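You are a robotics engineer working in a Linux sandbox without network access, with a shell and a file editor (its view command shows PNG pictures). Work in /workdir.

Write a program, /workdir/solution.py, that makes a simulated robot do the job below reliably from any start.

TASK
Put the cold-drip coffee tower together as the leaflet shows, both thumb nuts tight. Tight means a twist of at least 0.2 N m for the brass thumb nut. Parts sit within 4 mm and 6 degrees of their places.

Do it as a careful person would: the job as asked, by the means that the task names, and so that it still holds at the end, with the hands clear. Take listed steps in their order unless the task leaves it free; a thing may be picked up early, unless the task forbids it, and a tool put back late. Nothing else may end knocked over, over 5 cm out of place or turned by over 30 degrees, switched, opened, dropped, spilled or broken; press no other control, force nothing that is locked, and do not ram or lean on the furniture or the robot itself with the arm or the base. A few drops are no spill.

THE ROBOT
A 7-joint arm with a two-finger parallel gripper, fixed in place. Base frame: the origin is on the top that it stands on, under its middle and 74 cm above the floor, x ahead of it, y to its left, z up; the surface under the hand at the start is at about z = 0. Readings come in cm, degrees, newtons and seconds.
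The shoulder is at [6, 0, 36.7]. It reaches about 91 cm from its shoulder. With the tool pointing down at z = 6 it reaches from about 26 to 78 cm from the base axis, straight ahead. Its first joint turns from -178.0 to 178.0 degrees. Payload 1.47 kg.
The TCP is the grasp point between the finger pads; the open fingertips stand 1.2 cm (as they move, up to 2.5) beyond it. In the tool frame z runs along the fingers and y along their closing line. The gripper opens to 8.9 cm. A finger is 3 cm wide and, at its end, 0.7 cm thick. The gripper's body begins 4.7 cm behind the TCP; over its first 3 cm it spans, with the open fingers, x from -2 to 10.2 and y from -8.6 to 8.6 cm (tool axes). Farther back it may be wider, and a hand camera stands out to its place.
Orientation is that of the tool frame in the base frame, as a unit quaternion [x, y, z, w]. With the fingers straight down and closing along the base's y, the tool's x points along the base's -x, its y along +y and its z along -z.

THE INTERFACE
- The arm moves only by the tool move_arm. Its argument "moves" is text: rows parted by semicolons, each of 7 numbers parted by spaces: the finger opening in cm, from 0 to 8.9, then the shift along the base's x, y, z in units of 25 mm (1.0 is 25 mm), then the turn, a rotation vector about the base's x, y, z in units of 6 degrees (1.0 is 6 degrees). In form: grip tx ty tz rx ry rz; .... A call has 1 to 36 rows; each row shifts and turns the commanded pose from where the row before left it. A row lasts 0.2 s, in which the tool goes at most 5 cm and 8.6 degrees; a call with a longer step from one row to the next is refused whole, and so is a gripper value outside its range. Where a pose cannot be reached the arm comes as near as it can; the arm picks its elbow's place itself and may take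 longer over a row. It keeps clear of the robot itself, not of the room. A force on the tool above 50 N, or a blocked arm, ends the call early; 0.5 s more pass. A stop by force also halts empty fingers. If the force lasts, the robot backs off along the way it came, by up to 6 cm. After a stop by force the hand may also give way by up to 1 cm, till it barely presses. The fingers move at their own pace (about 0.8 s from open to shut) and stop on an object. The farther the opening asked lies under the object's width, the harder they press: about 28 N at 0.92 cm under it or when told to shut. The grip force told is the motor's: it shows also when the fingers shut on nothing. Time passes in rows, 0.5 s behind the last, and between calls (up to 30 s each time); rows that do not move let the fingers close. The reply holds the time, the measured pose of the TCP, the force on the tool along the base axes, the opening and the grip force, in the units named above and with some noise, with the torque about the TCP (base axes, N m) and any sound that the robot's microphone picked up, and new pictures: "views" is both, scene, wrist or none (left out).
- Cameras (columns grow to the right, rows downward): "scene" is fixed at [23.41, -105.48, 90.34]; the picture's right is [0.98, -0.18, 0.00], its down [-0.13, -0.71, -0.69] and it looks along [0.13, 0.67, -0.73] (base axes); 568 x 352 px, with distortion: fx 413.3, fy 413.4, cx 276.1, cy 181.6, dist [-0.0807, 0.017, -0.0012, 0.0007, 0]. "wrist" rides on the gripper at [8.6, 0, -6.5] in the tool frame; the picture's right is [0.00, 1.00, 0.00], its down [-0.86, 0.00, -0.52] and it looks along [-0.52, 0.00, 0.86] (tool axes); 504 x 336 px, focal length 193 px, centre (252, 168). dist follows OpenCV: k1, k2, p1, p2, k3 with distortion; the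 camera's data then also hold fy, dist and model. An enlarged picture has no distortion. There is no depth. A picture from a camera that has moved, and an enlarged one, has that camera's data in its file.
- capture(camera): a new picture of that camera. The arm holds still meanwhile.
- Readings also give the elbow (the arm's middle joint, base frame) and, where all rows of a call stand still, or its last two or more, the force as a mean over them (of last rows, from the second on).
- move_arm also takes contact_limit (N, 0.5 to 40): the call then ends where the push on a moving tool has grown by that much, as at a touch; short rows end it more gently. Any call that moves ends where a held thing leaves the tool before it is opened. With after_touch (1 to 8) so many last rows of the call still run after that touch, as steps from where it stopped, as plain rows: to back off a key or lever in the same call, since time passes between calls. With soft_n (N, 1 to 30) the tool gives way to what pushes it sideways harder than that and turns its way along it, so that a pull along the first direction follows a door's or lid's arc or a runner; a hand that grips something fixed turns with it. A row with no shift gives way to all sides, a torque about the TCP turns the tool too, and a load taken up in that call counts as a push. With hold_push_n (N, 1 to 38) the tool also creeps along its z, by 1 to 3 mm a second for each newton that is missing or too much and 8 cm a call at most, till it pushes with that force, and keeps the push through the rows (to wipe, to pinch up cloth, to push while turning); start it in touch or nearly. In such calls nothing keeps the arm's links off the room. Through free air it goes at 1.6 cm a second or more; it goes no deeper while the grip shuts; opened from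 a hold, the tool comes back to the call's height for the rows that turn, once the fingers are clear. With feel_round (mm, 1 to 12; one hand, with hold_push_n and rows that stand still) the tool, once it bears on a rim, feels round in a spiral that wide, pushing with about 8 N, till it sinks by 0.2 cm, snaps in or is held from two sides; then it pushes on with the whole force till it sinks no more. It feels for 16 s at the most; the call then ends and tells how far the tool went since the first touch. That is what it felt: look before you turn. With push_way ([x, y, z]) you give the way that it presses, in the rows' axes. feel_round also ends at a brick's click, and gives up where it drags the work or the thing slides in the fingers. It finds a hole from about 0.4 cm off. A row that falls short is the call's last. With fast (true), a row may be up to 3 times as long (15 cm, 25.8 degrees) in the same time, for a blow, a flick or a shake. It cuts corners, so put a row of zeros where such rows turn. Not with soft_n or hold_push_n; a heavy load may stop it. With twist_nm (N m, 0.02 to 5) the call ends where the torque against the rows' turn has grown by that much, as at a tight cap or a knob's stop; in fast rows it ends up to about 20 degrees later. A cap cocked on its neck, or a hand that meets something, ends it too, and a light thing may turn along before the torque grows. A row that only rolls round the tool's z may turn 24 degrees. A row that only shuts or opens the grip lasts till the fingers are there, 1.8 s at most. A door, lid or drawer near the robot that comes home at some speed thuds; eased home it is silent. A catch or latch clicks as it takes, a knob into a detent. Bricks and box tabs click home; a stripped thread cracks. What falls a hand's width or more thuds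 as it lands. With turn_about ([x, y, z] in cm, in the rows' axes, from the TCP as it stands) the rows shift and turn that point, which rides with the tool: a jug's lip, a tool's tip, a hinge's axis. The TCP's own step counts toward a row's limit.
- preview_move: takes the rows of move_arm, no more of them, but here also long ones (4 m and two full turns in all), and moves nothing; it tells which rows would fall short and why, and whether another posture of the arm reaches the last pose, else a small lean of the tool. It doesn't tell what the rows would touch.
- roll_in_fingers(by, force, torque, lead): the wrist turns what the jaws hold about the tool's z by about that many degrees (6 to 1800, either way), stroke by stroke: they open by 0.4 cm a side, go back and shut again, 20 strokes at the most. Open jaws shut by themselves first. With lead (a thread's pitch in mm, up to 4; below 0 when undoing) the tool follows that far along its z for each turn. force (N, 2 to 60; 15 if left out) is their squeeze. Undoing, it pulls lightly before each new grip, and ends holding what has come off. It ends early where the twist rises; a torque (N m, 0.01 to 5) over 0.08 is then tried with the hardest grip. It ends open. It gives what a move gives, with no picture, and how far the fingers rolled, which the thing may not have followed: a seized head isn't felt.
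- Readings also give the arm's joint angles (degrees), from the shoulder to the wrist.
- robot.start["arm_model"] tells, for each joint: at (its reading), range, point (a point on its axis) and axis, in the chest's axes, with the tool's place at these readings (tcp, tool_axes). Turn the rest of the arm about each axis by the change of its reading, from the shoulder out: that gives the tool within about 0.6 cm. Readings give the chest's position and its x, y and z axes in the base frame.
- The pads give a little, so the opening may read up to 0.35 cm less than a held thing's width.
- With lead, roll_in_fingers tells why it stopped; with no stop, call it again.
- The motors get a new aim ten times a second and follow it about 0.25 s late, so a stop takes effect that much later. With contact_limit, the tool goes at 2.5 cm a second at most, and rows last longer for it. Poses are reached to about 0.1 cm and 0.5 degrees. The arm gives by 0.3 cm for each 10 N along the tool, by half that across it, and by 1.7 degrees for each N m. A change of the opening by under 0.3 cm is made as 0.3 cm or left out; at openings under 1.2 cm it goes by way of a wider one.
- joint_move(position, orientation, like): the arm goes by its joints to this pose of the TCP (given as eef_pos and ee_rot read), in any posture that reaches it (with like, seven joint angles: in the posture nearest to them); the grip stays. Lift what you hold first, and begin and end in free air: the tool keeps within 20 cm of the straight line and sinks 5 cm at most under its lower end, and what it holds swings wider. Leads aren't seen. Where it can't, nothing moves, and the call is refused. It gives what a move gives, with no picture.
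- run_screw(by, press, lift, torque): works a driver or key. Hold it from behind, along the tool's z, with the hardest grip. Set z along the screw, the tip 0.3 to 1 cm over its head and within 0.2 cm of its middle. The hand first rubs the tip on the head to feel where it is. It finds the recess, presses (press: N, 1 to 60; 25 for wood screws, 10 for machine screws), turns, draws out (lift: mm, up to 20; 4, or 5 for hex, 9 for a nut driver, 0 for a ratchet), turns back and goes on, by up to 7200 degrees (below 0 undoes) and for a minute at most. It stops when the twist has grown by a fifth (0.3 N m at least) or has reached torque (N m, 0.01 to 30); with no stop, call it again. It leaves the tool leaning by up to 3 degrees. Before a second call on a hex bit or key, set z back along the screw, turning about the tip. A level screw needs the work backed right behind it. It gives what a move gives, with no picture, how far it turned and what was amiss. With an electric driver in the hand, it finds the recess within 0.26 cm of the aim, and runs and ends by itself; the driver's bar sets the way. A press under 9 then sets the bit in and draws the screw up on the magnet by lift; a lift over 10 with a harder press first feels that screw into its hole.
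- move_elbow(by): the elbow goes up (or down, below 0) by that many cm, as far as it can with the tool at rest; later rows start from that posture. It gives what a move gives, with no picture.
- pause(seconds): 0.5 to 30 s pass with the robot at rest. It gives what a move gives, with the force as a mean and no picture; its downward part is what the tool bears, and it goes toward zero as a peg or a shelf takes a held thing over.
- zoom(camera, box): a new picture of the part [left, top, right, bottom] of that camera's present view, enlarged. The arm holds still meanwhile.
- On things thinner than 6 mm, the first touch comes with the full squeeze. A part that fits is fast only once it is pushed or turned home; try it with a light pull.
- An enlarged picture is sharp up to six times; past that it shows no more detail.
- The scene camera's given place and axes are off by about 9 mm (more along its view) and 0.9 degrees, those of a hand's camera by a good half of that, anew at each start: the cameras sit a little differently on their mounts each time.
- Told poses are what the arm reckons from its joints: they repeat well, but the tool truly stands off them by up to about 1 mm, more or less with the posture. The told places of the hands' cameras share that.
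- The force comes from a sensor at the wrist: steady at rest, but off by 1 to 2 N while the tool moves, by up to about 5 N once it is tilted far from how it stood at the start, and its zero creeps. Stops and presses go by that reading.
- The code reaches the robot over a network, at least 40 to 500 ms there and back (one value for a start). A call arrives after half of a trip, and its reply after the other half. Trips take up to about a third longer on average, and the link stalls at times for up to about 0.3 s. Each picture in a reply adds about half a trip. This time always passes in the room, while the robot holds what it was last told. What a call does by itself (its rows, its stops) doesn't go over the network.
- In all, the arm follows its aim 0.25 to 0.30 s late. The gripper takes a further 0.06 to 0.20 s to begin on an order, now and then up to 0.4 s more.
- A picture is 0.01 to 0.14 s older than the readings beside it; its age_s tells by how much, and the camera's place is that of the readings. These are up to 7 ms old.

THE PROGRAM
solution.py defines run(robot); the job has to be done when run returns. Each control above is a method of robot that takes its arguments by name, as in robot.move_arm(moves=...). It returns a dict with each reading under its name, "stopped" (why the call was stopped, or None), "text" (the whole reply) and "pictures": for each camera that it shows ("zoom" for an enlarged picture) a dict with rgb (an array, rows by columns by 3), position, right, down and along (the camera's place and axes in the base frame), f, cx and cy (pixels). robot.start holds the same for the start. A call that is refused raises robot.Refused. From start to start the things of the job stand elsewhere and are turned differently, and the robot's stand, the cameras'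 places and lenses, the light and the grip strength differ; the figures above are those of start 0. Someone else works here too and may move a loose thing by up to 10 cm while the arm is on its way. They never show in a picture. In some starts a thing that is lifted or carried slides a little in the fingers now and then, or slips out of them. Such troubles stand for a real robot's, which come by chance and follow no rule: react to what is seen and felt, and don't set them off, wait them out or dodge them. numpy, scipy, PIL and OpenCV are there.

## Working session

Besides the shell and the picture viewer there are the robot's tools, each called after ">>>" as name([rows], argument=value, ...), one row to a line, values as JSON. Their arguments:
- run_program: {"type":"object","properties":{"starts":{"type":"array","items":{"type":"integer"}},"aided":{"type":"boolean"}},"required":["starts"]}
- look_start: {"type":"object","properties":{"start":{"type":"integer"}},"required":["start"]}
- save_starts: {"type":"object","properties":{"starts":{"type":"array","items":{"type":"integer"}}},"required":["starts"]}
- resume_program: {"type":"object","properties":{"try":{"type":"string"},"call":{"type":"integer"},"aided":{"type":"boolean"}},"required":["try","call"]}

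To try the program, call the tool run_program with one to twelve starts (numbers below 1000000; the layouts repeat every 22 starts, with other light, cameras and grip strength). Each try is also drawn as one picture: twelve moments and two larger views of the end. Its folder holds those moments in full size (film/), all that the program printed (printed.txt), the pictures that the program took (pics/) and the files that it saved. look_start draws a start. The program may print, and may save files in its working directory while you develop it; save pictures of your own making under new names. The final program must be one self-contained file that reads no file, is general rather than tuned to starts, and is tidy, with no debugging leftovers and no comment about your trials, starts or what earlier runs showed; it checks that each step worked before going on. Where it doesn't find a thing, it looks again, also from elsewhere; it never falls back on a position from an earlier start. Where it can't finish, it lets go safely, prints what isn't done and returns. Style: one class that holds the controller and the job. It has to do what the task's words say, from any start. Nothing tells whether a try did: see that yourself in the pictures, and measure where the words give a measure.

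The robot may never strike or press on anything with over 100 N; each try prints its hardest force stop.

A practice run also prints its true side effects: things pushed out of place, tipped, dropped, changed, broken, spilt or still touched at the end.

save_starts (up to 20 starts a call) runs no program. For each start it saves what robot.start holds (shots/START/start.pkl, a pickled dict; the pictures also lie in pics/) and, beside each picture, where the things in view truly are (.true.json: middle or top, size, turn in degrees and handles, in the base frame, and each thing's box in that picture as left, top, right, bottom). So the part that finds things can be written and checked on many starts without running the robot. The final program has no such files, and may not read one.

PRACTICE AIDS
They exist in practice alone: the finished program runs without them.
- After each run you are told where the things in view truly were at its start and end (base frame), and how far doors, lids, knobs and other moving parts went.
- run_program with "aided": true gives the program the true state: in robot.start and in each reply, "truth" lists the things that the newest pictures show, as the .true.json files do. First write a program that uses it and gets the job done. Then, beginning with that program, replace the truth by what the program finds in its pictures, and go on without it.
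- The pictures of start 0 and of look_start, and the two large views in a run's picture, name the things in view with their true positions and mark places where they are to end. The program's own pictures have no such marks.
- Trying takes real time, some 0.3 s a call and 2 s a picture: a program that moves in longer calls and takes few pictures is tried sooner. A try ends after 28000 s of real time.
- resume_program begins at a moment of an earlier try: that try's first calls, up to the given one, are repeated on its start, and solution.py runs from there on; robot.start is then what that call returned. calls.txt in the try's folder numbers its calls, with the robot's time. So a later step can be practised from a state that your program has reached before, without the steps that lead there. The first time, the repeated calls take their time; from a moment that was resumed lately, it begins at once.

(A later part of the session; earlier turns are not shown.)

```bash
cd /workdir && cat src/c_look.py src/c_plan.py
```

```text
    # ---- looking

    def look(self):
        return self.as_view(self.robot.capture(camera="wrist")["pictures"]["wrist"])

    def close_up(self, points, margin=0.8):
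        """An enlarged picture of what lies round the points."""
        wide = self.foresee(self.tool)
        pixels = self.project(wide, points).clip(0, WIDE_SIZE)
        span = np.ptp(pixels, axis=0) + 2 * margin * self.pixels_per_cm(wide, np.mean(points, axis=0))
        size = np.clip(np.ceil((span / [3, 2]).max()), 28, 168) * np.array([3, 2])
        corner = np.clip((pixels.min(axis=0) + pixels.max(axis=0) - size) / 2, 0, WIDE_SIZE - size)
        box = [int(value) for value in (*corner, *(corner + size))]
        return self.as_view(self.robot.zoom(camera="wrist", box=box)["pictures"]["zoom"])

    def view_of(self, name, place, margin=0.8):
        return self.close_up(carry(place, skin(shape_of(name).solids, 1.5)), margin)

    def with_room(self, tool):
        """Poses at and over the given one at which the hand stands well clear, the lowest first."""
        tools = raised(tool, np.arange(0, 27, 2))
        gap = np.minimum(*self.clearance(tools, self.reading["gripper_width"], self.obstacles(), self.load))
        return tools[(gap > 2) & (posture(tools).spare > 0.5)]

    def visit(self, tool):
        """Go to a pose to look from, or as little above it as leaves room. False if the arm can't."""
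        arrived = any(self.reach(free) for free in self.with_room(tool)[:4:3])
        self.rest()
        return arrived

    def stations_for(self, point, tool):
        """Poses beside the tool's, or else upright ones, from which the camera has a free view of a point; best first."""
        radius, bearing, height = to_polar(pose(point))[:3]
        rated = []
        for over in [tool, *from_polar([(radius, bearing, height + 9, 0, 0, spin) for spin in (0, 90, -90)])]:
            ahead, aside = over[:3, :2].T * [1, 1, 0]
            for shift, cost in ((-6 * ahead, 0), (10 * aside, 4), (-10 * aside, 4)):
                for station in self.with_room(pose(shift) @ over)[:1]:
                    view = self.foresee(station)
                    if self.shown(view, point + 0.3 * EZ + circle(6)).all():
                        rated.append((cost + np.linalg.norm(self.eye(view) - point) + 12 * (over is not tool), station))
        return [station for _, station in sorted(rated, key=lambda pair: pair[0])[:4]]

    def look_from(self, stations):
        """A wide picture from each station (in polar terms) that the arm can get to."""
        return [self.look() for station in stations if self.visit(from_polar(station))]

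    def look_round(self, place, spread, height=34):
        """Wide pictures of a place from four sides."""
        radius, bearing = to_polar(place)[:2]
        stations = np.array([(np.clip(radius + out * spread - 2, 34, 74), bearing + np.degrees(aside * spread / max(radius, 30)),
                              height, 0, -np.clip(radius - 20, 0, 35), 0) for out, aside in ((-1, 0), (0, 1), (1, 0), (0, -1))])
        return self.look_from(stations[self.near_yard(stations)])

    def near_yard(self, stations):
        """Which stations lie so near the parts that no wall is to be feared there."""
        return self.outside(from_polar(stations)[:, :3, 3]) < 15

    def survey(self):
        """Find the stand, the loose parts and what else is in the way, straying only a little from ground seen to be open."""
        scene = self.robot.start["pictures"]["scene"]
        gaze = scene["position"] - scene["along"] * scene["position"][2] / scene["along"][2]
        ahead, open_ground = to_polar(pose(gaze)) * np.eye(6)[1], [gaze, SHOULDER + EY, SHOULDER - EY]
        self.corner = gaze[:2] - CELL * MAP_SIZE / 2
        self.leave_start()
        views, stations, waiting = [], AHEAD + ahead, np.zeros((0, 6))
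        for pattern in (ASIDE, AGAIN):
            waiting = np.r_[waiting, pattern + ahead, np.multiply(pattern, [1, -1, 1, 1, 1, -1]) + ahead]
            while True:
                if len(stations):
                    self.lookouts += list(stations)
                    views += self.look_from(stations)
                    self.find_upright(views)
                found = [at[:3, 3] for at in self.parts.values()]
                self.yard = ConvexHull(np.array(open_ground + found)[:, :2]).equations
                near = self.near_yard(waiting)
                stations, waiting = waiting[near], waiting[~near]
                if not len(stations):
                    break
            if "valve" not in self.parts and (valve := self.find("valve", views, {})) is not None:
                self.parts["valve"] = valve
            if set(STEPS) < set(self.parts):
                break
        if "stand" not in self.parts:
            raise Trouble("the stand was not found")
        self.yard = ConvexHull(self.obstacles()[:, :2]).equations
        self.clutter = self.find_clutter(views)

    def find_upright(self, views):
        """Find afresh all parts but the valve. The first time that the stand is seen, closer views of it are added."""
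        if "stand" not in self.parts:
            if (stand := self.find_stand(views)) is None:
                return
            self.parts["stand"], self.corner = stand, stand[:2, 3] - CELL * MAP_SIZE / 2
            views += self.calibrate(views)
        self.parts, maps = {"stand": self.parts["stand"]}, {}
        for name in sorted({*STEPS, "holder"} - {"valve"}):
            if (place := self.find(name, views, maps)) is not None:
                self.parts[name] = place

    def leave_start(self):
        """Rise over whatever may stand about, and unwind the wrist."""
        radius, bearing, height, _, _, spin = to_polar(self.tool)
        spin = (spin + self.joints[6] + 180) % 360 - 180 - self.joints[6]
        for share in (1, 0.5, 0):
            self.slide(from_polar([radius, bearing, max(height, 40), 0, 0, share * spin]))

    def calibrate(self, earlier):
        """Look at the stand from three sides, and fit its place and the camera's seat to all views."""
        radius, bearing = to_polar(self.parts["stand"])[:2]
        wide, close = [], []
        for spin in (0, -120, 120):
            wide += self.look_from([(radius, bearing, 31, 0, 0, spin)])
            close.append(self.view_of("stand", self.parts["stand"]))
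        self.parts["stand"], _ = self.refine("stand", self.parts["stand"], earlier + wide + close, LEVEL, True,
                                             (0.3, 0.15, 0.08, 0.04, 0.03))
        return wide

    def inspect(self, name, around=None):
        """Measure a part that rests on something from close by, and give the view. None if it is not where it was."""
        place = self.parts[name]
        self.rest()
        points = carry(place, skin(shape_of(name).solids, 1.5))
        view = self.close_up(points if around is None else points[np.linalg.norm(points - around, axis=1) < 12], 1.8)
        fitted, share = self.refine(name, place, [view], self.freedom(name, place), hold=2)
        guesses = [(place, 0.1)] * (share < 0.75)
        if name in self.fallen and around is None:
            guesses += [(other, 0.03) for other in other_rests(name, place)]
        for guess, margin in guesses:
            turns = (0, -3, 3, -6, 6) if len(self.freedom(name, guess)) > 2 else [0]
            near = self.search(name, nudge(guess, np.outer(turns, LEVEL[2])), grid((EX, 1.2, 0.1), (EY, 1.2, 0.1)), [view], 0.15)
            near, better = self.refine(name, near, [view], self.freedom(name, near), hold=2)
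            if better > share + margin:
                fitted, share = near, better
        if share < 0.55:
            return None
        self.parts[name] = fitted
        return view

    def relocate(self, name, near):
        """Find a part that has gone from a place, looking from more and more sides."""
        self.parts.pop(name, None)
        self.lost, views = near, []
        for spread in (7, 16, None):
            views += self.look_round(near, spread) if spread else self.look_from(self.lookouts)
            if views and (place := self.find(name, views, {}, kind_of(name).tilts)) is not None:
                self.parts[name] = place
                return
        raise Trouble(f"the {name} was not found")

    def find_tower(self):
        """Find the tower anew by its topmost shelf or its stand, and take the rest to have moved along."""
        tower = {name: self.parts[name] for name in ["stand", *self.done]}
        top = [name for name in tower if kind_of(name).period][-1]
        views, loose = self.look_round(tower[top], 10, 46), {name: at for name, at in self.parts.items() if name not in tower}
        self.parts = dict(loose)
        place = self.search(top, nudge(tower[top], np.outer(np.arange(-40, 41, 4), LEVEL[2])),
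                            grid((EX, 12, 0.5), (EY, 12, 0.5)), views, 0.5)
        place, share = self.refine(top, place, views, LEVEL, slack=(0.4, 0.2, 0.1))
        moved = place @ inverse(tower[top]) if share > 0.5 else np.eye(4)
        self.parts.update({name: moved @ at for name, at in tower.items()})

    def review(self, name):
        """Measure in all directions a part that should be in the tower. False if it is not to be seen there."""
        seat, freedom = self.parts[name], np.eye(6)[:6 if kind_of(name).period else 5]
        for station in [None, *self.stations_for(carry(seat, [shape_of(name).height * EZ])[0], self.tool)[:3]]:
            if station is None or self.visit(station):
                self.rest()
                view = self.view_of(name, seat)
                place, share = self.refine(name, seat, [view], freedom, slack=(0.2, 0.12, 0.06, 0.03), hold=0.5)
                if share < 0.55:
                    view = self.view_of(name, raised(seat, kind_of(name).entry / 2), 1 + kind_of(name).entry / 2)
                    place = self.search(name, [seat], np.outer(np.arange(0, kind_of(name).entry + 0.3, 0.1), EZ), [view], 0.2)
                    place, share = self.refine(name, place, [view], freedom, slack=(0.4, 0.2, 0.12, 0.06, 0.03), hold=0.2)
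                if share > 0.55:
                    self.parts[name] = place
                    if self.in_seat(name, kind_of(name).thread):
                        return True
        return self.parts[name] is not seat

    def measure_held(self, standing=False):
        """Measure how the part sits in the hand, and give its place; standing: it has not been lifted yet."""
        self.rest()
        view = self.view_of(self.held, self.tool @ self.in_hand, 1.5)
        place, (x, y, z), anew = view.tool @ self.seated, view.tool[:3, :3].T, standing
        if standing:
            fitted, share = self.refine(self.held, place, [view], self.freedom(self.held, place), hold=1)
        else:
            pads = view.tool @ pose(1.5 * EZ)
            rocking = np.r_[np.radians(np.cross(y, (place - pads)[:3, 3])), y]
            freedom = np.array([[*x, 0, 0, 0], [*y, 0, 0, 0], [*z, 0, 0, 0], rocking])
            fitted, share = self.refine(self.held, place, [view], freedom, hold=1)
            slid = self.search(self.held, [place], grid((place[:3, 2], 1.0, 0.1)), [view], 0.1)
            slid, better = self.refine(self.held, slid, [view], freedom, hold=1)
            if better > share + 0.04:
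                fitted, share, anew = slid, better, True
            if share < 0.65:
                view = self.view_of(self.held, raised(place, -1.3), 2.5)
                rocked = pads @ turn(EY, np.arange(-36, 37, 3)) @ inverse(pads) @ place
                slides = grid((x, 2, 0.15), (z, 2.4, 0.15)) - 1.3 * (EZ - y[2] * y)
                slid = self.search(self.held, rocked, slides, [view], 0.15)
                slid, better = self.refine(self.held, slid, [view], freedom, hold=1)
                if better > share + 0.15:
                    fitted, share, anew = slid, better, True
        if share > 0.45:
            self.in_hand = inverse(view.tool) @ fitted
            self.seated = self.in_hand if anew else self.seated
        return view.tool @ self.in_hand

    # ---- choosing grasps

    def strain(self, name, tools, width, opening, rises):
        """What speaks against working at each tool pose, to be come to from straight above; inf where it can't be."""
        cloud, cost = self.obstacles(without=name), np.full(len(tools), np.inf)
        height = np.minimum(*(self.clearance(tools, gape, cloud[:0])[1] for gape in (width, opening)))
        left, gap = np.flatnonzero((height > 0) & (posture(tools).spare > 0.05)), np.full(len(tools), 9.0)
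        for rise in rises:
            gap[left] = np.minimum(gap[left], self.clearance(raised(tools[left], rise), opening, cloud)[0])
            left = left[gap[left] > -0.05]
        if len(left):
            bulk = carry(tools[left], [[10, 0, -8], [0, 7, -6], [0, -7, -6], [0, 0, -15], [0, 0, -25]])
            astray = lack(0.3 * bulk[..., 2], self.outside(bulk)).max(axis=1)
            cost[left] = (self.postures(tools[left], max(rises), cloud)[0] + astray / 5 + 100 * lack(height[left], 0.12)
                          + 1.5 * lack(gap[left], 2) ** 2 + 60 * lack(gap[left], 0.3))
        return cost

    def outside(self, points):
        """How far points lie outside of the area in which the parts were found."""
        return (points[..., :2] @ self.yard[:, :2].T + self.yard[:, 2]).max(axis=-1)

    def choose_grasp(self, name, targets, rises):
        """The best way to take a part to one of targets: its cost, the grip, and the tool's pose for taking it."""
        best, places = Record(cost=np.inf), self.parts[name] @ turns_of(name)
        for grip in grips_for(name, rest_of(name, self.parts[name])):
            if grip.cost >= best.cost:
                break
            tools = places @ grip.pose
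            taking = grip.cost + self.strain(name, tools, grip.width, grip.width + 0.9, (0, HOVER / 2, HOVER))
            for tool in self.failed:
                taking += 4 * (np.abs(tools - tool)[:, :3] * [4, 4, 4, 0.5] < 1).all(axis=(1, 2))
            if taking.min() < best.cost:
                cost = taking.min() + self.strain(name, targets @ grip.pose, grip.width, grip.width + 1.2, rises).min()
                if cost < best.cost:
                    best = Record(cost=cost, grip=grip, tool=tools[taking.argmin()])
        return best

    def rank_places(self, places, rises):
        """Those places for the held part that its grip allows, the one that suits it best first."""
        cost = self.strain(self.held, places @ inverse(self.in_hand), self.width, self.width + 1.2, rises)
        return places[np.argsort(cost)[:np.isfinite(cost).sum()]]

    def choose_seat(self):
        """Of the held part's poses in the tower, the one that suits its grip best."""
        seats = self.rank_places(self.seats(self.held), rises_of(self.held))
        if not len(seats):
            raise Trouble(f"the {self.held} can't be put in its seat as it is held")
        return seats[0]

    def free_places(self, name, near, release):
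        """Places over the table, between the parts and well within reach, where a part may be let go in a pose."""
        spots = self.parts["stand"][:3, 3] * [1, 1, 0] + grid((EX, 44, 2), (EY, 44, 2))
        radius = np.linalg.norm((spots - SHOULDER)[:, :2], axis=1)
        spots = spots[(radius > 30) & (radius < 66) & (self.outside(spots) < 0)]
        body = carry(release, skin(shape_of(name).solids, 1.5)) * [1, 1, 0]
        centre = (body.max(axis=0) + body.min(axis=0)) / 2
        places = (pose(spots)[:, None] @ turn(EZ, np.arange(0, 360, 15)) @ pose(-centre)).reshape(-1, 4, 4)
        feet = carry(places, np.unique(body.round(1), axis=0))
        cloud = np.concatenate([self.obstacles(without=name), OWN_BODY])
        room = cKDTree(cloud[:, :2]).query(feet[..., :2], distance_upper_bound=7)[0].min(axis=1).clip(0, 7)
        room -= 2 * lack(1, self.outside(feet).max(axis=1)) + np.linalg.norm((places - near)[:, :2, 3], axis=1) / 30
        places = places[np.argsort(-room)[:180:2]] @ release
        return np.concatenate([places, places @ turn(EZ, 180)]) if release[2, 2] < 1 and name != "valve" else places
```

```bash
cd /workdir && cat src/c_job.py
```

```text
    # ---- handling

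    def take(self, name, plan):
        """Pick a part up as planned. False if it has moved meanwhile or is not got at, so that a new plan is needed."""
        width, before = plan.grip.width, self.parts[name]
        room = self.clearance(raised(plan.tool, np.arange(0, HOVER)), width + 0.9, self.obstacles(without=name))[0].min()
        opening = width + np.clip(2 * room - 0.3, 0.9, 2)
        self.failed.append(plan.tool)
        self.set_grip(min(opening, self.grip))
        if not self.reach(plan.tool, HOVER):
            return False
        self.set_grip(opening)
        if not (above := self.inspect(name)):
            self.missed.append(before)
            self.relocate(name, before)
            return False
        seen, moved = self.parts[name], twist_between(before, self.parts[name])
        if np.linalg.norm(moved[:3]) > min(room, 0.7) + 0.15 or np.linalg.norm(moved[3:]) > 5:
            self.failed.pop()
            return False
        tool = seen @ inverse(before) @ plan.tool
        if not self.can_follow(self.line(tool, 1.0)):
            return False
        self.slide(raised(tool, HOVER - 0.5))
        arrived = self.slide(tool, 0.5, contact_limit=5)
        beside = self.inspect(name)
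        if not (arrived and beside and np.linalg.norm((self.parts[name] - seen)[:3, 3]) < 0.4):
            self.slide(raised(tool, HOVER))
            return False
        place, _ = self.refine(name, self.parts[name], [above, beside], np.r_[self.freedom(name, seen), [UPWARD]], hold=0.3)
        self.set_grip(width - 1.2)
        if not max(width - 0.55, 0.05) < self.reading["gripper_width"] < width + 0.35:
            self.set_grip(opening)
            self.shift(HOVER * EZ)
            return False
        self.failed.pop()
        planned = inverse(plan.grip.pose)
        off = twist_between(planned, inverse(self.tool) @ place @ inverse(seen) @ tool @ planned)
        self.held, self.width = name, width
        self.in_hand = self.seated = nudge(planned, off * [1, 0, 1, 0, 1, 0])  # the pads centre it and square it up
        del self.parts[name]
        self.measure_held(standing=True)
        path = raised(self.aim, np.arange(0, HOVER + 0.1, 1))
        gap = self.clearance(path, width, self.obstacles(), self.load)[0]
        blocked = np.flatnonzero(gap < min(gap[0] - 0.3, 0.5))
        self.follow(path[:max(blocked[0] - 1, 3)] if len(blocked) else path)
        return True

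    def let_go(self, place):
        """Open the fingers and draw the hand up off the part, which stays at place."""
        name, self.held = self.held, None
        self.parts[name] = place
        self.set_grip(self.width + 1.2)
        self.shift(HOVER * EZ)

    def put_aside(self):
        """Set the held part on the table where there is room, as nearly upright as its grip allows."""
        name, near = self.held, self.measure_held()
        for choice, release in enumerate(releases_of(name)):
            for place in self.rank_places(self.free_places(name, near, release), (0, HOVER))[:12:4]:
                if self.reach(place @ inverse(self.in_hand), HOVER):
                    self.measure_held()
                    self.slide(raised(place, 0.9) @ inverse(self.in_hand), 1.0)
                    self.slide(raised(place, -0.5) @ inverse(self.in_hand), 0.2, contact_limit=4)
                    self.let_go(raised(place, -0.3))
                    if choice:
                        self.fallen.add(name)
                        self.relocate(name, place)
                    return
        raise Trouble(f"the {name} can't be set down as it is held")

    def fetch(self, name, detours_only=False):
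        """Pick a part up in a way that suits its seat, first moving it to where that can be done if need be."""
        patience = 12
        for _ in range(10):
            plan = Record(cost=np.inf) if detours_only else self.choose_grasp(name, self.seats(name), rises_of(name))
            detour = self.plan_detour(name) if plan.cost > patience else plan
            direct = plan.cost <= detour.cost + patience / 2
            if not np.isfinite(min(plan.cost, detour.cost)):
                raise Trouble(f"there is no way to take the {name}")
            if self.take(name, plan if direct else detour):
                if direct or detours_only:
                    return
                self.put_aside()
                patience *= 3
        raise Trouble(f"the {name} could not be picked up")

    def plan_detour(self, name):
        """The best way to take a part to a free place, setting it as nearly upright as can be."""
        for release in releases_of(name):
            plan = self.choose_grasp(name, self.free_places(name, self.parts[name], release), (0, HOVER))
            if np.isfinite(plan.cost):
                break
        return plan

    def align(self, goal):
        """Bring the held part to a nearby pose as exactly as the arm's steps allow, and give its place."""
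        for _ in range(5):
            place = self.measure_held()
            error = twist_between(place, goal)
            if np.abs(error[3:]).max() > 0.5:
                self.slide(goal @ inverse(self.in_hand), 1.0)
            elif np.abs(error[:3] / [1, 1, 3]).max() > 0.055:
                self.shift(error[:3], 1.0)
            else:
                return place
        return self.measure_held()

    # ---- the job

    def seats(self, name):
        """The poses, all alike, that a part is to have in the tower."""
        base, offset = STEPS[name]
        return self.parts[base] @ pose(offset) @ turns_of(name)

    def in_seat(self, name, rise=0):
        """Whether a part, as last measured, is in its seat or no more than rise over it."""
        middle = [shape_of(name).height / 2 * EZ]
        x, y, z = (carry(self.parts[name], middle) - carry(self.seats(name)[0], middle))[0]
        return np.linalg.norm([x, y, z - np.clip(z, 0, rise)]) < 0.4 and tilt_of(self.parts[name]) < 6 + 10 * rise

    def sight_seat(self, name):
        """Carry the held part up to its seat, and measure from there what it goes onto."""
        for second_try in (False, True):
            if second_try:
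                self.find_tower()
            mouth = raised(self.choose_seat(), kind_of(name).entry)
            stations = self.stations_for(mouth[:3, 3], raised(mouth, 3) @ inverse(self.in_hand))
            if any(self.visit(station) and self.inspect(STEPS[name][0], mouth[:3, 3]) for station in stations):
                return
        raise Trouble(f"the seat of the {name} is not to be seen")

    def trials(self, name, target):
        """Poses round a seat at which to try the held part. The camera can't tell well how the valve has rocked."""
        if name != "valve":
            return pose([0 * EX, *(0.1 * circle(5)), *(0.2 * circle(7))]) @ target
        knob, closing = target @ pose(KNOB * EZ), inverse(self.in_hand)[:3, 1]
        return knob @ turn(closing, np.array([0, 3, -3, 6, -6, 9.5, -9.5])) @ inverse(knob) @ target

    def insert(self, name):
        """Lower the held part into its seat, trying a little to the sides where it catches."""
        part = kind_of(name)
        self.sight_seat(name)
        self.measure_held()
        target, height = self.choose_seat(), part.entry + 0.6
        self.travel(raised(target, part.drop) @ inverse(self.in_hand), part.entry + 2 - part.drop)
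        self.slide(raised(target, height) @ inverse(self.in_hand), 1.0)
        for trial in self.trials(name, target):
            above = self.align(raised(trial, height))[2, 3] - target[2, 3] - part.drop
            top = self.tool[2, 3]
            self.shift(-(above + 0.15) * EZ, 0.15, contact_limit=3.5)
            short = above - (top - self.tool[2, 3])
            if short < np.clip((part.entry - part.drop) / 2, 0.3, 0.7 + 0.8 * part.drop):
                self.let_go(raised(target, part.thread))
                return
            height = part.drop + short + 0.6
            self.shift(0.6 * EZ)
        self.shift((part.entry + 2 - height) * EZ, 0.5)
        raise Trouble(f"the {name} does not go into its seat")

    def tighten(self, name):
        """Turn a nut that is on its stud down, and tell whether it got tight."""
        nut, grip, seat = kind_of(name), grips_for(name, 0)[0].pose, self.seats(name)[0]
        self.parts[name] = pose([*self.parts[name][:2, 3], max(self.parts[name][2, 3], seat[2, 3])])
        tools = raised(self.seats(name), nut.thread) @ grip
        tool = tools[self.strain(name, tools, nut.width, nut.width + 1.2, (0, 4)).argmin()]
        self.set_grip(nut.width + 1.2)
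        self.travel(tool, 4)
        tight = False
        if self.inspect(name) and self.slide(pose([*self.parts[name][:2, 3], tool[2, 3]], tool[:3, :3]), 0.4, contact_limit=5):
            tight = any("torque" in str(self.call("roll_in_fingers", by=1000, torque=0.23, lead=LEAD)["stopped"])
                        for _ in range(3))
            self.call("roll_in_fingers", by=45, force=60, torque=0.4, lead=LEAD)
            self.parts[name] = pose([*self.parts[name][:2, 3], seat[2, 3]])
            self.set_grip(nut.width + 1.2)
        self.shift(HOVER * EZ)
        return tight

    def check(self, name):
        """Tell whether a part that was put into the tower sits in its seat."""
        seat = self.parts[name]
        if not self.review(name):
            try:
                self.relocate(name, seat)
            except Trouble:
                print(f"The {name} is hidden; it was felt to go home and lies nowhere else.")
                self.parts[name] = seat
        return self.in_seat(name)

    def recover(self, name):
        """Find a part that was not seen or has slipped away: in the tower if it was lost over its seat, or on the table."""
        near, seat = self.parts["stand"] if self.lost is None else self.lost, self.seats(name)[0]
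        if np.linalg.norm((near - seat)[:2, 3]) < 2:
            self.parts[name] = seat
            self.shift(HOVER * EZ)
            if self.review(name):
                return
        self.relocate(name, near)

    def fit(self, name):
        """Put one part in its place, trying again after each mishap."""
        thread = kind_of(name).thread
        for _ in range(6):
            try:
                if self.held:
                    self.put_aside()
                if name not in self.parts:
                    self.recover(name)
                if not self.in_seat(name, thread):
                    self.fetch(name)
                    self.insert(name)
                tight = not thread or self.tighten(name)
                if self.check(name) and tight:
                    middle = shape_of(name).height / 2 * EZ
                    self.parts[name] = pose([*carry(self.parts[name], [middle])[0, :2], self.seats(name)[0, 2, 3]],
                                            self.seats(name)[0, :3, :3])
                    return
                print(f"Trying again: the {name} is not home.")
            except Trouble as trouble:
                print(f"Trying again: {trouble}.")
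        raise Trouble(f"the {name} could not be fitted")

    def gather(self):
        """Bring within easy reach any part to which the growing tower would bar the way."""
        loose, later = dict(self.parts), {}
        for name in STEPS:
            if name in loose:
                later[name] = self.plan_detour(name).cost
            self.parts[name] = self.seats(name)[0]
        self.parts = loose
        for name, cost in later.items():
            if cost > 15 and self.plan_detour(name).cost < cost - 5:
                try:
                    self.fetch(name, detours_only=True)
                    self.put_aside()
                except Trouble as trouble:
                    print(f"Leaving the {name} for later: {trouble}.")

    def build(self):
        if not self.parts:
            self.survey()
            self.gather()
        for name in STEPS:
            if name not in self.done:
                self.fit(name)
                self.done.append(name)

    def withdraw(self):
        """Set down whatever is still in the hand, and take the hand well away from the work."""
        with contextlib.suppress(Trouble):
            if self.held:
                self.put_aside()
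        with contextlib.suppress(Trouble):
            if self.held:
                self.shift(-self.aim[2, 3] * EZ, 0.4, contact_limit=4)
                self.let_go(self.tool @ self.in_hand)
            self.visit(raised(self.aim, 6))

    def work(self):
        try:
            self.build()
        except Trouble as trouble:
            print(f"Giving up: {trouble}.")
        self.withdraw()
        left = [name for name in STEPS if name not in self.done]
        print(f"Not done: {', '.join(left)}." if left else "The tower is together and both nuts are tight.")


def run(robot):
    TowerBuilder(robot).work()
```

```bash
cd /workdir && cat src/hand.py src/c_motion.py
```

```text
SHOULDER = np.array([6, 0, 36.7])
DOWN = turn(EX, 180)
ACROSS = turn(EZ, 90)
LENS = pose([8.64, 0, -6.43]) @ turn(EY, -31.15) @ ACROSS
WIDE_F, WIDE_SIZE = 192.8, np.array([504, 336])
OPEN, HOVER = 8.9, 7.0
CELL, MAP_SIZE = 0.4, 320
LEVEL, UPWARD = np.eye(6)[[0, 1, 5]], np.eye(6)[2]
HAND_SOLIDS = [(0, -8, -4.7, 2.1, 5.0), (0, -15, -8, 3.4, 5.0), (0, -18, -15, 5.2, 0), (0, -28, -18, 4.2, 0),
               (-4.35, -11.8, -8.2, 1.15, 1.6), (9.05, -9.6, -6.4, 1.65, 1.25),
               (4.3, -14, -10.6, 0.8, 0.5), (5.8, -13, -9.5, 0.7, 0.5), (7.2, -12, -8.5, 0.7, 0.5)]

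# The arm, from the shoulder out: each joint's offset from the one before, and its axis.
ARM = [(SHOULDER, EZ), (0 * EZ, EY), (29.3 * EZ, EZ), (5.25 * EX, EY), ((-7.76, 0, 34.25), EZ), (0 * EZ, EY),
       ((-7.6, 0, 9.71), EZ)]
JOINT_MIDDLE, JOINT_PLAY = np.array([0, 1, 0, 89, 0, 41.5, 0]), np.array([175, 117, 175, 92, 175, 136.5, 175])
FOLD_LIMITS = np.array([171, 152])  # of the elbow and the wrist, where the arm goes by its joints
JOINT_LEVERS = np.array([1.1, 1.1, 0.5, 0.9, 0.4, 0.5, 0.2])  # about how far the hand goes for each degree
# Its links: the joint that carries each, its two ends in that joint's frame, and its radius.
LINKS = [(5, (0, 2, 0), (0, -5.5, 0), 4.2), (5, (0, 0, 0), (-7.6, 0, 0), 4.0), (4, (0, -5.5, 0), (0, 0, -12), 4.3),
         (4, (0, 0, -12), (0, 0, -26), 4.4), (3, (-7.76, 0, 20.25), (0, -6.5, 0), 4.8), (3, (0, 2.8, 0), (0, -6.5, 0), 4.8)]
WRIST_ROLLS = np.array([0, -45, 45, -100, 100])
MAST = np.array([-10.5, 17, 0])  # the pole on the robot's plate


def fingertip(opening):
    """How far the fingertips stand beyond the TCP at an opening."""
    return np.sqrt(5.5 ** 2 - (opening / 2 - 0.9) ** 2) - 3.0


def finger_solids(opening):
    """The fingers and their links, in the tool frame turned so that x runs along the closing line."""
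    tip, half = fingertip(opening), opening / 2
    link, knuckle = (5.05 + 0.02 * opening - 0.0155 * opening ** 2) / 2, 4.2 + 0.26 * opening
    return [(side * (half + out), back, front, hx, hy) for side in (-1, 1)
            for out, back, front, hx, hy in ((0.35, tip - 3.9, tip, 0.35, 1.6), (1.0, tip - 3.9, tip - 0.9, 0.35, 0.85),
                                             (1.4, tip - 7.5, tip - 3.7, 1.5, 1.4),
                                             (link, -knuckle - 4, 1.3 - knuckle, link, 1.4))]


def dot(first, second):
    return (first * second).sum(axis=-1, keepdims=True)


def swing(vectors, axes, degrees):
    """Vectors turned about axes that stand square to them."""
    return vectors * np.cos(np.radians(degrees)) + np.cross(axes, vectors) * np.sin(np.radians(degrees))


def angle_about(axes, first, second):
    return np.degrees(np.arctan2(dot(np.cross(first, second), axes), dot(first, second)))[..., 0]


def elbow_for(flange, along, pivot):
    """The arm whose sixth axis is pivot, with the elbow as little swivelled from straight up as that allows."""
    wrist = flange + 7.6 * np.cross(pivot, along)
    span = np.linalg.norm(wrist - SHOULDER, axis=-1, keepdims=True)
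    out, level = (wrist - SHOULDER) / span, unit(np.cross(EZ, wrist - SHOULDER))
    dip = np.degrees(np.arccos(np.clip((35.12 ** 2 + span ** 2 - 29.77 ** 2) / (2 * 35.12 * span), -1, 1)))
    under, beside = dot(np.cross(level, out), pivot), dot(level, pivot)
    sine = dot(out, pivot) / np.tan(np.radians(dip + 12.75)) / np.hypot(under, beside)
    swivel = np.degrees(np.arctan2(under, beside) + np.arcsin(np.clip(sine, -1, 1)))
    side = swing(level, out, -swivel)
    lower = swing(out, side, dip)
    return Record(wrist=wrist, elbow=wrist - 35.12 * lower, forearm=swing(lower, side, 12.75), side=side,
                  spare=64.89 - span[..., 0], swivel=(np.abs(swivel) + 3000 * np.maximum(np.abs(sine) - 1, 0))[..., 0])


def posture(tools, roll=0):
    """The arm for tool poses (joint angles, swivel, reach to spare) that keeps the elbow up and the wrist near a roll."""
    along = tools[..., :3, 2]
    flange = tools[..., :3, 3] - 24.68 * along
    plain = unit(np.cross(np.cross(along, np.cross(EZ, flange - SHOULDER)), along))
    rolls = np.linspace(-90, 90, 37).reshape(-1, *[1] * along.ndim)
    trial = elbow_for(flange, along, swing(plain, along, rolls))
    cost = (trial.swivel ** 2 + (60 * np.maximum(0.3 - trial.spare, 0)) ** 2 + (0.6 * (rolls[..., 0] - roll)) ** 2)[..., None]
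    weights = np.exp((cost.min(axis=0) - cost) / 60)
    pivot = swing(plain, along, (weights * rolls).sum(axis=0) / weights.sum(axis=0))
    arm = elbow_for(flange, along, pivot)
    upper = swing(unit(arm.elbow - SHOULDER), arm.side, -10.16)
    hinge = np.cross(EZ, upper)
    hinge = unit(hinge * np.sign(dot(hinge, arm.side)) + 0.005 * arm.side * [1, 1, 0])
    arm.joints = np.stack([angle_about(EZ, EY, hinge), angle_about(hinge, EZ, upper), angle_about(upper, hinge, arm.side),
                           angle_about(arm.side, upper, -arm.forearm) + 180, angle_about(arm.forearm, arm.side, pivot),
                           angle_about(pivot, arm.forearm, along), angle_about(along, -pivot, tools[..., :3, 1])], axis=-1)
    return arm


def arm_frames(joints):
    """The frames of the arm's seven joints and, last, that of the tool."""
    frames = [np.eye(4)]
    for (offset, axis), angle in zip(ARM, np.moveaxis(joints, -1, 0)):
        frames.append(frames[-1] @ pose(offset) @ turn(axis, angle))
    return frames[1:] + [frames[-1] @ pose(14.97 * EZ) @ turn(EZ, 180)]


def track(joints, tools):
    """The joint angles for nearby tool poses, by the least motion of the joints, as the arm itself goes there."""
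    *frames, tool = arm_frames(joints)
    axes = np.stack([frame[..., :3, :3] @ axis for frame, (_, axis) in zip(frames, ARM)], axis=-2)
    levers = np.stack([(tool - frame)[..., :3, 3] for frame in frames], axis=-2)
    effects = np.concatenate([np.radians(np.cross(axes, levers)), axes], axis=-1)
    pull = np.linalg.solve(np.swapaxes(effects, -1, -2) @ effects + 1e-5 * np.eye(6), twist_between(tool, tools)[..., None])
    return joints + (effects @ pull)[..., 0]


def unflipped(joints):
    """The same postures, with the shoulder's joints set so that the upper arm is not rolled over."""
    over = np.sign(joints[..., 2:3]) * (np.abs(joints[..., 2:3]) > 90)
    return (joints * (1 - 2 * np.abs(over) * np.eye(7)[1]) + 180 * over * [1, 0, -1, 0, 0, 0, 0] + 180) % 360 - 180


def arm_gap(joints, cloud):
    """How near the arm's links come to a cloud of points, to the table, and to the berth that the robot gives its mast."""
    frames, tree, gaps = arm_frames(joints), cKDTree(cloud), []
    for joint, first, second, radius in LINKS:
        centres = carry(frames[joint], np.linspace(first, second, int(np.linalg.norm(np.subtract(second, first)) / 2) + 2))
        gaps.append(np.minimum(tree.query(centres, distance_upper_bound=9)[0], centres[..., 2]).min(axis=-1) - radius)
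        gaps.append(3 * (np.linalg.norm((centres - MAST)[..., :2], axis=-1).min(axis=-1) - radius - 6.3))
    return np.minimum(np.min(gaps, axis=0), 4)


def joint_play(joints):
    return (JOINT_PLAY - np.abs(joints - JOINT_MIDDLE)).min(axis=-1)


def to_polar(tool):
    """A tool pose as radius, bearing, height, lean (two angles) and spin about the arm's first axis."""
    x, y, z = tool[:3, 3] - SHOULDER * [1, 1, 0]
    bearing = np.degrees(np.arctan2(y, x))
    local = turn(EZ, -bearing) @ tool @ DOWN
    lean = unit(np.cross(EZ, local[:3, 2])) * np.degrees(np.arccos(np.clip(local[2, 2], -1, 1)))
    upright = turn(lean, -1) @ local
    return np.array([np.hypot(x, y), bearing, z, *lean[:2], angle_about(EZ, EX, upright[:3, 0])])


def from_polar(polar):
    radius, bearing, z, lean_x, lean_y, spin = np.moveaxis(np.asarray(polar, float), -1, 0)
    offset = pose(np.stack([radius, 0 * z, z], axis=-1))
    lean = turn(np.stack([lean_x, lean_y, 0 * z], axis=-1), 1)
    return pose(SHOULDER * [1, 1, 0]) @ turn(EZ, bearing) @ offset @ lean @ turn(EZ, spin) @ DOWN


def without_repeats(stations):
    """Stations of the joints, less those on the way that hardly differ from the first or the last."""
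    ends = np.array([stations[0], stations[-1]])
    between = [station for station in stations[1:-1] if np.linalg.norm((ends - station) * JOINT_LEVERS, axis=1).min() > 2]
    return [ends[0], *between, ends[1]]


def sweep(stations, step):
    """Joint angles along straight lines between stations, the hand going about so far from each to the next."""
    steps = [stations[0]]
    for first, second in zip(stations, stations[1:]):
        count = int(np.linalg.norm((second - first) * JOINT_LEVERS) / step) + 1
        steps += list(np.linspace(first, second, count + 1)[1:])
    return np.array(steps)



    # ---- moving

    def call(self, control, **arguments):
        """Work a control of the robot, and notice if the part in the hand has gone."""
        self.reading = getattr(self.robot, control)(**arguments)
        lag = twist_between(self.aim, self.tool)
        if self.reading["stopped"] or np.abs(lag / [1, 1, 1, 4, 4, 4]).max() > 0.3:
            self.aim = self.tool
        elif control in ("move_arm", "joint_move"):
            self.aim = nudge(self.aim, 0.3 * lag)
        if self.held and self.reading["gripper_width"] < max(self.width - 0.7, 0.05):
            name, self.held, self.lost = self.held, None, self.tool @ self.in_hand
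            self.fallen.add(name)
            raise Trouble(f"the {name} slipped out of the fingers")
        return self.reading

    @property
    def tool(self):
        return pose(self.reading["eef_pos"], Rotation.from_quat(self.reading["ee_rot"]).as_matrix())

    @property
    def load(self):
        return self.held and (self.held, self.in_hand)

    @property
    def joints(self):
        return np.array(self.reading["joint angles"])

    def rows(self, tools):
        twists = [twist_between(a, b) / [2.5, 2.5, 2.5, 6, 6, 6] for a, b in zip([self.aim, *tools], tools)]
        return "; ".join(" ".join(f"{value:.4f}" for value in (self.grip, *twist)) for twist in twists)

    def follow(self, tools, **options):
        """Lead the tool through poses. False if something stopped it."""
        for batch in np.array_split(tools, -(-len(tools) // 36)):
            moves, self.aim = self.rows(batch), batch[-1]
            if self.call("move_arm", moves=moves, **options)["stopped"]:
                return False
        return True

    def can_follow(self, tools):
        """Whether the arm reaches these poses one after the other without a link touching anything."""
        joints = np.array(list(itertools.accumulate(tools, track, initial=self.joints)))
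        return (arm_gap(joints, self.obstacles()).min() > 0.1
                and "would fall short" not in self.robot.preview_move(moves=self.rows(tools)))

    def line(self, goal, step):
        twist = twist_between(self.aim, goal)
        count = int(max(np.linalg.norm(twist[:3]) / step, np.linalg.norm(twist[3:]) / 5)) + 1
        return nudge(self.aim, np.outer(np.arange(1, count + 1) / count, twist))

    def slide(self, goal, step=2.0, **options):
        return self.follow(self.line(goal, step), **options)

    def shift(self, by, step=2.0, **options):
        return self.slide(pose(by) @ self.aim, step, **options)

        self.grip = float(np.clip(opening, 0, OPEN))
        self.follow([self.aim])

    def rest(self):
        self.call("pause", seconds=0.5)

    def obstacles(self, without=None):
        return np.concatenate([carry(at, skin(shape_of(name).solids, 0.7)) for name, at in self.parts.items()
                               if name != without] + [self.clutter])

    def clearance(self, tools, opening, cloud, load=None):
        """At each tool pose: how near the hand and its load (name, pose in the hand) come to things, and to the table."""
        bodies = [(HAND_SOLIDS, np.eye(4)), (finger_solids(opening), ACROSS)]
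        if load:
            bodies.append((shape_of(load[0]).solids, load[1]))
        local = carry(inverse(tools).astype(np.float32), np.concatenate([cloud, OWN_BODY]).astype(np.float32))
        which, index = np.nonzero((np.abs(local[..., 0]) < 19) & (np.abs(local[..., 1]) < 13)
                                  & (np.abs(local[..., 2] + 8) < 23))
        gap, height = np.full(len(tools), 9.0), np.full(len(tools), 9.0)
        for solids, frame in bodies:
            inner, up = carry(inverse(frame), local[which, index]), (tools @ frame)[:, 2]
            np.minimum.at(gap, which, np.minimum.reduce([depth_in(solid, inner) for solid in solids]))
            for x, z0, z1, hx, hy in solids:
                flank = np.abs(up[:, :2]) @ [hx, hy] if hy else hx * np.hypot(up[:, 0], up[:, 1])
                height = np.minimum(height, up[:, 3] + x * up[:, 0] + np.minimum(z0 * up[:, 2], z1 * up[:, 2]) - flank)
        return gap, height

    def postures(self, tools, rise, cloud):
        """For each tool pose that is come to from straight above: what the best posture costs, and its joints up there."""
        arm = posture(tools[:, None], WRIST_ROLLS)
        joints, gap, play = arm.joints, 9, 90
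        for height in np.linspace(0, rise, int(np.ceil(rise / 2.5)) + 1):
            joints = track(joints, raised(tools[:, None], height))
            gap, play = np.minimum(gap, arm_gap(joints, cloud)), np.minimum(play, joint_play(joints))
        play = np.minimum(play, 2 * (FOLD_LIMITS - joints[..., [3, 5]]).min(axis=-1))
        spare = np.minimum(arm.spare, posture(raised(tools[:, None], rise), WRIST_ROLLS).spare)
        cost = ((arm.swivel / 25) ** 2 + (WRIST_ROLLS / 100) ** 2 + (arm.joints[..., 6] / 180) ** 2
                + lack(spare, 1.5) + 50 * lack(spare, 0.3) + 0.7 * lack(gap, 3) ** 2 + 15 * lack(gap, 0.8) + lack(play, 10) / 2
                + lack(arm.joints[..., 5], 5) / 12 + 15 * lack(0.1, tools[:, None, 2, 2] + 0.3))
        cost[(spare < 0.05) | (gap < 0.2) | (play < 1) | (arm.swivel > 45)] = np.inf
        return cost.min(axis=1), unflipped(joints[np.arange(len(tools)), cost.argmin(axis=1)])

    def routes(self, start, goal):
        """Stations in polar terms for ways between two poses: plain ones first, then ones with chance detours."""
        plain = []
        for z, (near, far), out in itertools.product(max(start[2], goal[2]) + np.arange(0, 45, 4),
                                                     ((0, 99), (30, 66), (38, 54)), (0, 5)):
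            if z < max(54, start[2] + 1, goal[2] + 1) and (not out or start[0] < 30):
                plain.append([start + [out, 0, 0.5, 0, 0, 0]] * (out > 0)
                             + [np.r_[np.clip(end[0], near, far), end[1], z, end[3:]] for end in (start, goal)])
        yield plain
        chance = np.random.default_rng(0)
        for _ in range(4):
            detours = chance.normal(size=(40, 2, 6)) * [5, 8, 4, 8, 8, 15] + [0, 0, 6, 0, 0, 0]
            leans = np.where([0, 0, 0, 1, 1, 0], chance.choice([0, 0.5, 1], size=(40, 1, 1)), 1)
            routes = [np.array([start + a, *plain[chance.integers(len(plain))][-2:], goal + b]) for a, b in detours]
            yield [*(routes * leans), *(routes * leans)[:20, 1:3]]

    def ways_to(self, goal):
        """Stations of the joints that lead to a posture well clear of everything, the shortest way first."""
        cloud, opening = self.obstacles(), self.reading["gripper_width"]
        for routes in self.routes(to_polar(self.tool), to_polar(arm_frames(goal)[-1])):
            cost, joints = self.postures(from_polar(np.concatenate(routes)), 0, cloud)
            ways, rated = [[self.joints, goal]], []
            for own in np.split(np.arange(len(cost)), np.cumsum([len(route) for route in routes])[:-1]):
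                if np.isfinite(cost[own]).all():
                    ways.append(without_repeats([self.joints, *joints[own], goal]))
            for way in sorted(ways, key=lambda way: len(sweep(way, 3))):
                joints = sweep(way, 3)
                if len(rated) > 1 and len(joints) > min(cost for cost, _ in rated):
                    break
                gap = np.min([*self.clearance(arm_frames(joints)[-1], opening, cloud, self.load), arm_gap(joints, cloud)], axis=0)
                if gap[1:].min() > min(0.8, gap[0], gap[-1]) - 0.1 and joint_play(joints[1:]).min() > 0:
                    ease = np.minimum(np.arange(len(gap)), np.arange(len(gap))[::-1])
                    wanted = np.minimum(3.5, min(gap[0], gap[-1]) + ease)
                    rated.append((len(joints) + 3 * (lack(gap, wanted) ** 2).sum(), way))
            yield from (way for _, way in sorted(rated, key=lambda pair: pair[0]))

    def go(self, way):
        """Take the joints through stations, in legs so short that the robot has no cause to choose another way.

        A leg that the robot refuses is tried in rows, and ends the way: the result is then False.
        """
        for joints in sweep(way, 70)[1:]:
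            leg, self.aim = sweep([self.joints, joints], 1.4), arm_frames(joints)[-1]
            try:
                stopped = self.call("joint_move", position=self.aim[:3, 3].tolist(), like=joints.tolist(),
                                    orientation=Rotation.from_matrix(self.aim[:3, :3]).as_quat().tolist())["stopped"]
                refused = False
            except self.robot.Refused:
                self.aim, tools, refused = self.tool, arm_frames(leg[1:37])[-1], True
                stopped = self.can_follow(tools) and not self.follow(tools)
            if stopped:
                self.shift(2 * EZ)
                raise Trouble("the arm was stopped on its way")
            if refused:
                return False
        return True

    def climb(self):
        """Lift the tool in rows, up or away from the robot, if there is room for that."""
        outward = unit((self.aim[:3, 3] - SHOULDER) * [1, 1, 0])
        for by in (7 * EZ, 5 * (EZ + outward), 6 * outward):
            tools = self.line(pose(by) @ self.aim, 1.5)
            gap = self.clearance(tools, self.reading["gripper_width"], self.obstacles(), self.load)[0]
            if tools[-1, 2, 3] < 55 and gap.min() > min(gap[0], 0.8) - 0.1 and self.can_follow(tools):
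                return self.follow(tools)
        return False

    def reach(self, tool, rise=0):
        """Go through free air to a height over a pose, ready to come down to it. False if there is no way."""
        (cost, joints), stuck = self.postures(tool[None], rise, self.obstacles()), 0
        for _ in range(8 * bool(np.isfinite(cost[0]))):
            before, way = self.joints, next(itertools.islice(self.ways_to(joints[0]), stuck, None), None)
            if way is None or stuck > 1:
                if self.aim[2, 3] > 40 and not stuck or not self.climb():
                    break
            elif self.go(way) or (np.allclose(self.aim, raised(tool, rise), atol=0.1) and self.can_follow(self.line(tool, 2))):
                return True
            stuck = stuck + 1 if np.allclose(self.joints, before, atol=3) else 0
        return False

    def travel(self, tool, rise):
        if not self.reach(tool, rise):
            raise Trouble("there is no free way for the arm")
```

```bash
cd /workdir && for s in 6 18 19; do echo "## $s"; grep -h "DROP\|Trying\|Trouble\|no way\|not found\|find " runs/028_start$s/log.txt | cut -c1-170 | awk '!s[$0]++' | head -50; ls runs/028_start$s/find_* | wc -l; done; cat dev/x_drop.py
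```

```text
## 6
[87 118s] DROP beaker [47 10 12] tilt 6 -> [([542.6, -120.7, -6073.9], 88)]
[162 189s] TROUBLE the beaker was not found [30 -29 38]
[238 261s] TROUBLE the beaker was not found [30 -29 38]
[314 332s] TROUBLE the beaker was not found [30 -29 38]
[390 411s] TROUBLE the beaker was not found [31 -29 38]
[466 488s] TROUBLE the beaker was not found [30 -29 38]
[529 572s] DROP cup [65 -22 16] tilt 38 -> [([58.9, -24.2, 2.5], 90)]
[708 972s] DROP filter [63 -6 8] tilt 16 -> [([58.1, -6.4, 1.3], 104)]
[803 1143s] TROUBLE the filter was not found [31 -29 38]
[875 1262s] TROUBLE the filter was not found [30 -29 38]
[947 1389s] TROUBLE the filter was not found [30 -29 38]
[1019 1510s] TROUBLE the filter was not found [30 -29 38]
[1091 1627s] TROUBLE the filter was not found [30 -29 38]
[1162 1764s] DROP nut 1 [55 -0 17] tilt 25 -> [([48.1, 2.3, 0.8], 180), ([36.9, 16.7, 0.8], 0)]
[1313 2044s] TROUBLE the nut 1 was not found [30 -29 38]
[1387 2166s] TROUBLE the nut 1 was not found [30 -29 38]
[1461 2281s] TROUBLE the nut 1 was not found [30 -29 38]
[1535 2396s] TROUBLE the nut 1 was not found [30 -29 38]
[1609 2515s] TROUBLE the nut 1 was not found [30 -29 38]
[1634 2560s] DROP nut 2 [41 16 22] tilt 6 -> [([52.5, 3.3, 1.4], 90), ([36.1, 6.3, 1.4], 90)]
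[1816 2932s] TROUBLE the nut 2 was not found [30 -29 38]
[1891 3048s] TROUBLE the nut 2 was not found [30 -29 38]
[1966 3119s] TROUBLE the nut 2 was not found [30 -29 38]
[2041 3231s] TROUBLE the nut 2 was not found [31 -29 38]
[2116 3355s] TROUBLE the nut 2 was not found [31 -29 38]
[2140 3412s] DROP tank [43 16 12] tilt 28 -> [([403.5, -264.0, -6071.8], 62)]
[2214 3556s] TROUBLE the tank was not found [30 -29 38]
[2289 3712s] TROUBLE the tank was not found [30 -29 38]
[2364 3863s] TROUBLE the tank was not found [30 -29 38]
[2439 4004s] TROUBLE the tank was not found [31 -29 38]
[2514 4165s] TROUBLE the tank was not found [31 -29 38]
89
## 18
[91 113s] DROP beaker [68 -22 25] tilt 57 -> [([66.2, -28.5, 2.9], 90)]
[247 282s] DROP cup [60 -14 15] tilt 9 -> [([66.7, -10.3, 2.7], 68)]
[342 412s] TROUBLE the cup was not found [34 -35 38]
[417 518s] TROUBLE the cup was not found [34 -35 38]
[492 634s] TROUBLE the cup was not found [34 -35 38]
[567 771s] TROUBLE the cup was not found [34 -35 38]
[642 939s] TROUBLE the cup was not found [34 -35 38]
[709 1097s] DROP nut 1 [48 12 20] tilt 22 -> [([62.0, -34.8, 0.8], 0), ([49.5, 10.9, 0.8], 180)]
[968 1583s] TROUBLE the nut 1 was not found [34 -35 38]
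[1044 1687s] TROUBLE the nut 1 was not found [34 -35 38]
[1120 1790s] TROUBLE the nut 1 was not found [34 -35 38]
[1196 1891s] TROUBLE the nut 1 was not found [34 -35 38]
[1272 2004s] TROUBLE the nut 1 was not found [34 -35 38]
[1296 2048s] DROP nut 2 [62 -34 21] tilt 24 -> [([67.9, -55.6, 1.4], 90), ([47.8, 12.3, 1.4], 90)]
[1308 2074s] TROUBLE there is no way to take the nut 2 [56 -39 34]
[1308 2079s] TROUBLE there is no way to take the nut 2 [56 -39 34]
[1308 2085s] TROUBLE there is no way to take the nut 2 [56 -39 34]
[1308 2091s] TROUBLE there is no way to take the nut 2 [56 -39 34]
[1308 2096s] TROUBLE there is no way to take the nut 2 [56 -39 34]
[1339 2177s] DROP tank [50 12 13] tilt 6 -> [([400.5, -265.3, -6069.5], 12)]
[1419 2313s] TROUBLE the tank was not found [34 -35 38]
[1495 2455s] TROUBLE the tank was not found [34 -35 38]
[1571 2592s] TROUBLE the tank was not found [34 -35 38]
[1647 2733s] TROUBLE the tank was not found [34 -35 38]
[1723 2874s] TROUBLE the tank was not found [34 -35 38]
58
## 19
[81 107s] DROP beaker [63 33 9] tilt 10 -> [([52.9, 32.2, 2.9], 90)]
[253 269s] TROUBLE the beaker was not found [51 -5 38]
[321 336s] TROUBLE the beaker was not found [51 -5 38]
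[389 410s] TROUBLE the beaker was not found [51 -6 38]
[457 481s] TROUBLE the beaker was not found [51 -6 38]
[525 558s] TROUBLE the beaker was not found [51 -5 38]
[588 637s] DROP cup [61 19 18] tilt 36 -> [([61.5, 18.7, 3.7], 0)]
[670 770s] DROP filter [65 29 18] tilt 46 -> [([56.5, 23.6, 1.3], 104)]
[799 1011s] TROUBLE there is no way to take the filter [51 -6 38]
[799 1019s] TROUBLE there is no way to take the filter [51 -6 38]
[799 1025s] TROUBLE there is no way to take the filter [51 -6 38]
[799 1032s] TROUBLE there is no way to take the filter [51 -6 38]
[799 1038s] TROUBLE there is no way to take the filter [51 -6 38]
[867 1178s] DROP nut 1 [69 19 8] tilt 20 -> [([70.7, 23.5, 0.8], 180), ([54.1, 5.8, 0.8], 0)]
[977 1376s] TROUBLE the nut 1 was not found [51 -5 38]
[1045 1479s] TROUBLE the nut 1 was not found [51 -6 38]
[1113 1587s] TROUBLE the nut 1 was not found [51 -5 38]
[1181 1686s] TROUBLE the nut 1 was not found [51 -5 38]
[1249 1785s] TROUBLE the nut 1 was not found [51 -5 38]
[1275 1831s] DROP nut 2 [59 5 15] tilt 52 -> [([64.8, 21.2, 1.4], 90), ([63.5, 6.0, 0.8], 180)]
[1425 2105s] TROUBLE the nut 2 was not found [51 -5 38]
[1493 2211s] TROUBLE the nut 2 was not found [51 -6 38]
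[1561 2312s] TROUBLE the nut 2 was not found [51 -5 38]
[1629 2414s] TROUBLE the nut 2 was not found [51 -5 38]
[1697 2514s] TROUBLE the nut 2 was not found [51 -5 38]
[1721 2555s] DROP tank [47 3 12] tilt 44 -> [([53.8, -0.2, 3.5], 59)]
[1790 2674s] TROUBLE the tank was not found [51 -5 38]
[1858 2815s] TROUBLE the tank was not found [51 -6 38]
[1926 2956s] TROUBLE the tank was not found [51 -6 38]
[1994 3085s] TROUBLE the tank was not found [51 -5 38]
[2062 3186s] TROUBLE the tank was not found [51 -5 38]
75
# experiment: let each part fall once
_take=TowerBuilder.take; _dropped=set()
def _take2(s,name,plan):
    r=_take(s,name,plan)
    if r and name not in _dropped and name in ('beaker','cup','filter','nut 1','nut 2','tank','lid'):
        _dropped.add(name); rng=np.random.default_rng(int(abs(s.tool[0,3])*1000))
        place=s.free_places(name,s.measure_held(),np.eye(4))[0]; h,t=rng.uniform(8,22),rng.uniform(0,60)
        for k in range(6):
            tool=raised(place,h+3*k)@turn(EZ,rng.uniform(0,360))@turn(EY,t)@inverse(s.in_hand)
            if len(s.with_room(tool)) and s.reach(s.with_room(tool)[0]): break
        s.rest(); at=s.tool@s.in_hand; w=s.width; s.held=None; s.set_grip(w+1.5); s.call('pause',seconds=3); s.robot.capture(camera='scene')
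        ts=[t for t in s.robot.truth if _NAMES.get(t['name'])==name.rstrip(' 12') and t['centre'][2]<20]
        s.robot.say('DROP',name,_f(at[:3,3],0),f'tilt {tilt_of(at):.0f} ->',[(t['centre'],t.get('tilt',0)) for t in ts])
        s.lost=at; s.fallen.add(name); raise Trouble('dropped')
    return r
TowerBuilder.take=_take2
def _build(s):
    if not s.parts: s.survey()
    for name in STEPS:
        if name not in s.done and name!='valve' and STEPS[name][0] in ['stand',*s.done]:
            try: s.fit(name); s.done.append(name)
            except Trouble: s.withdraw()
TowerBuilder.build=_build
```

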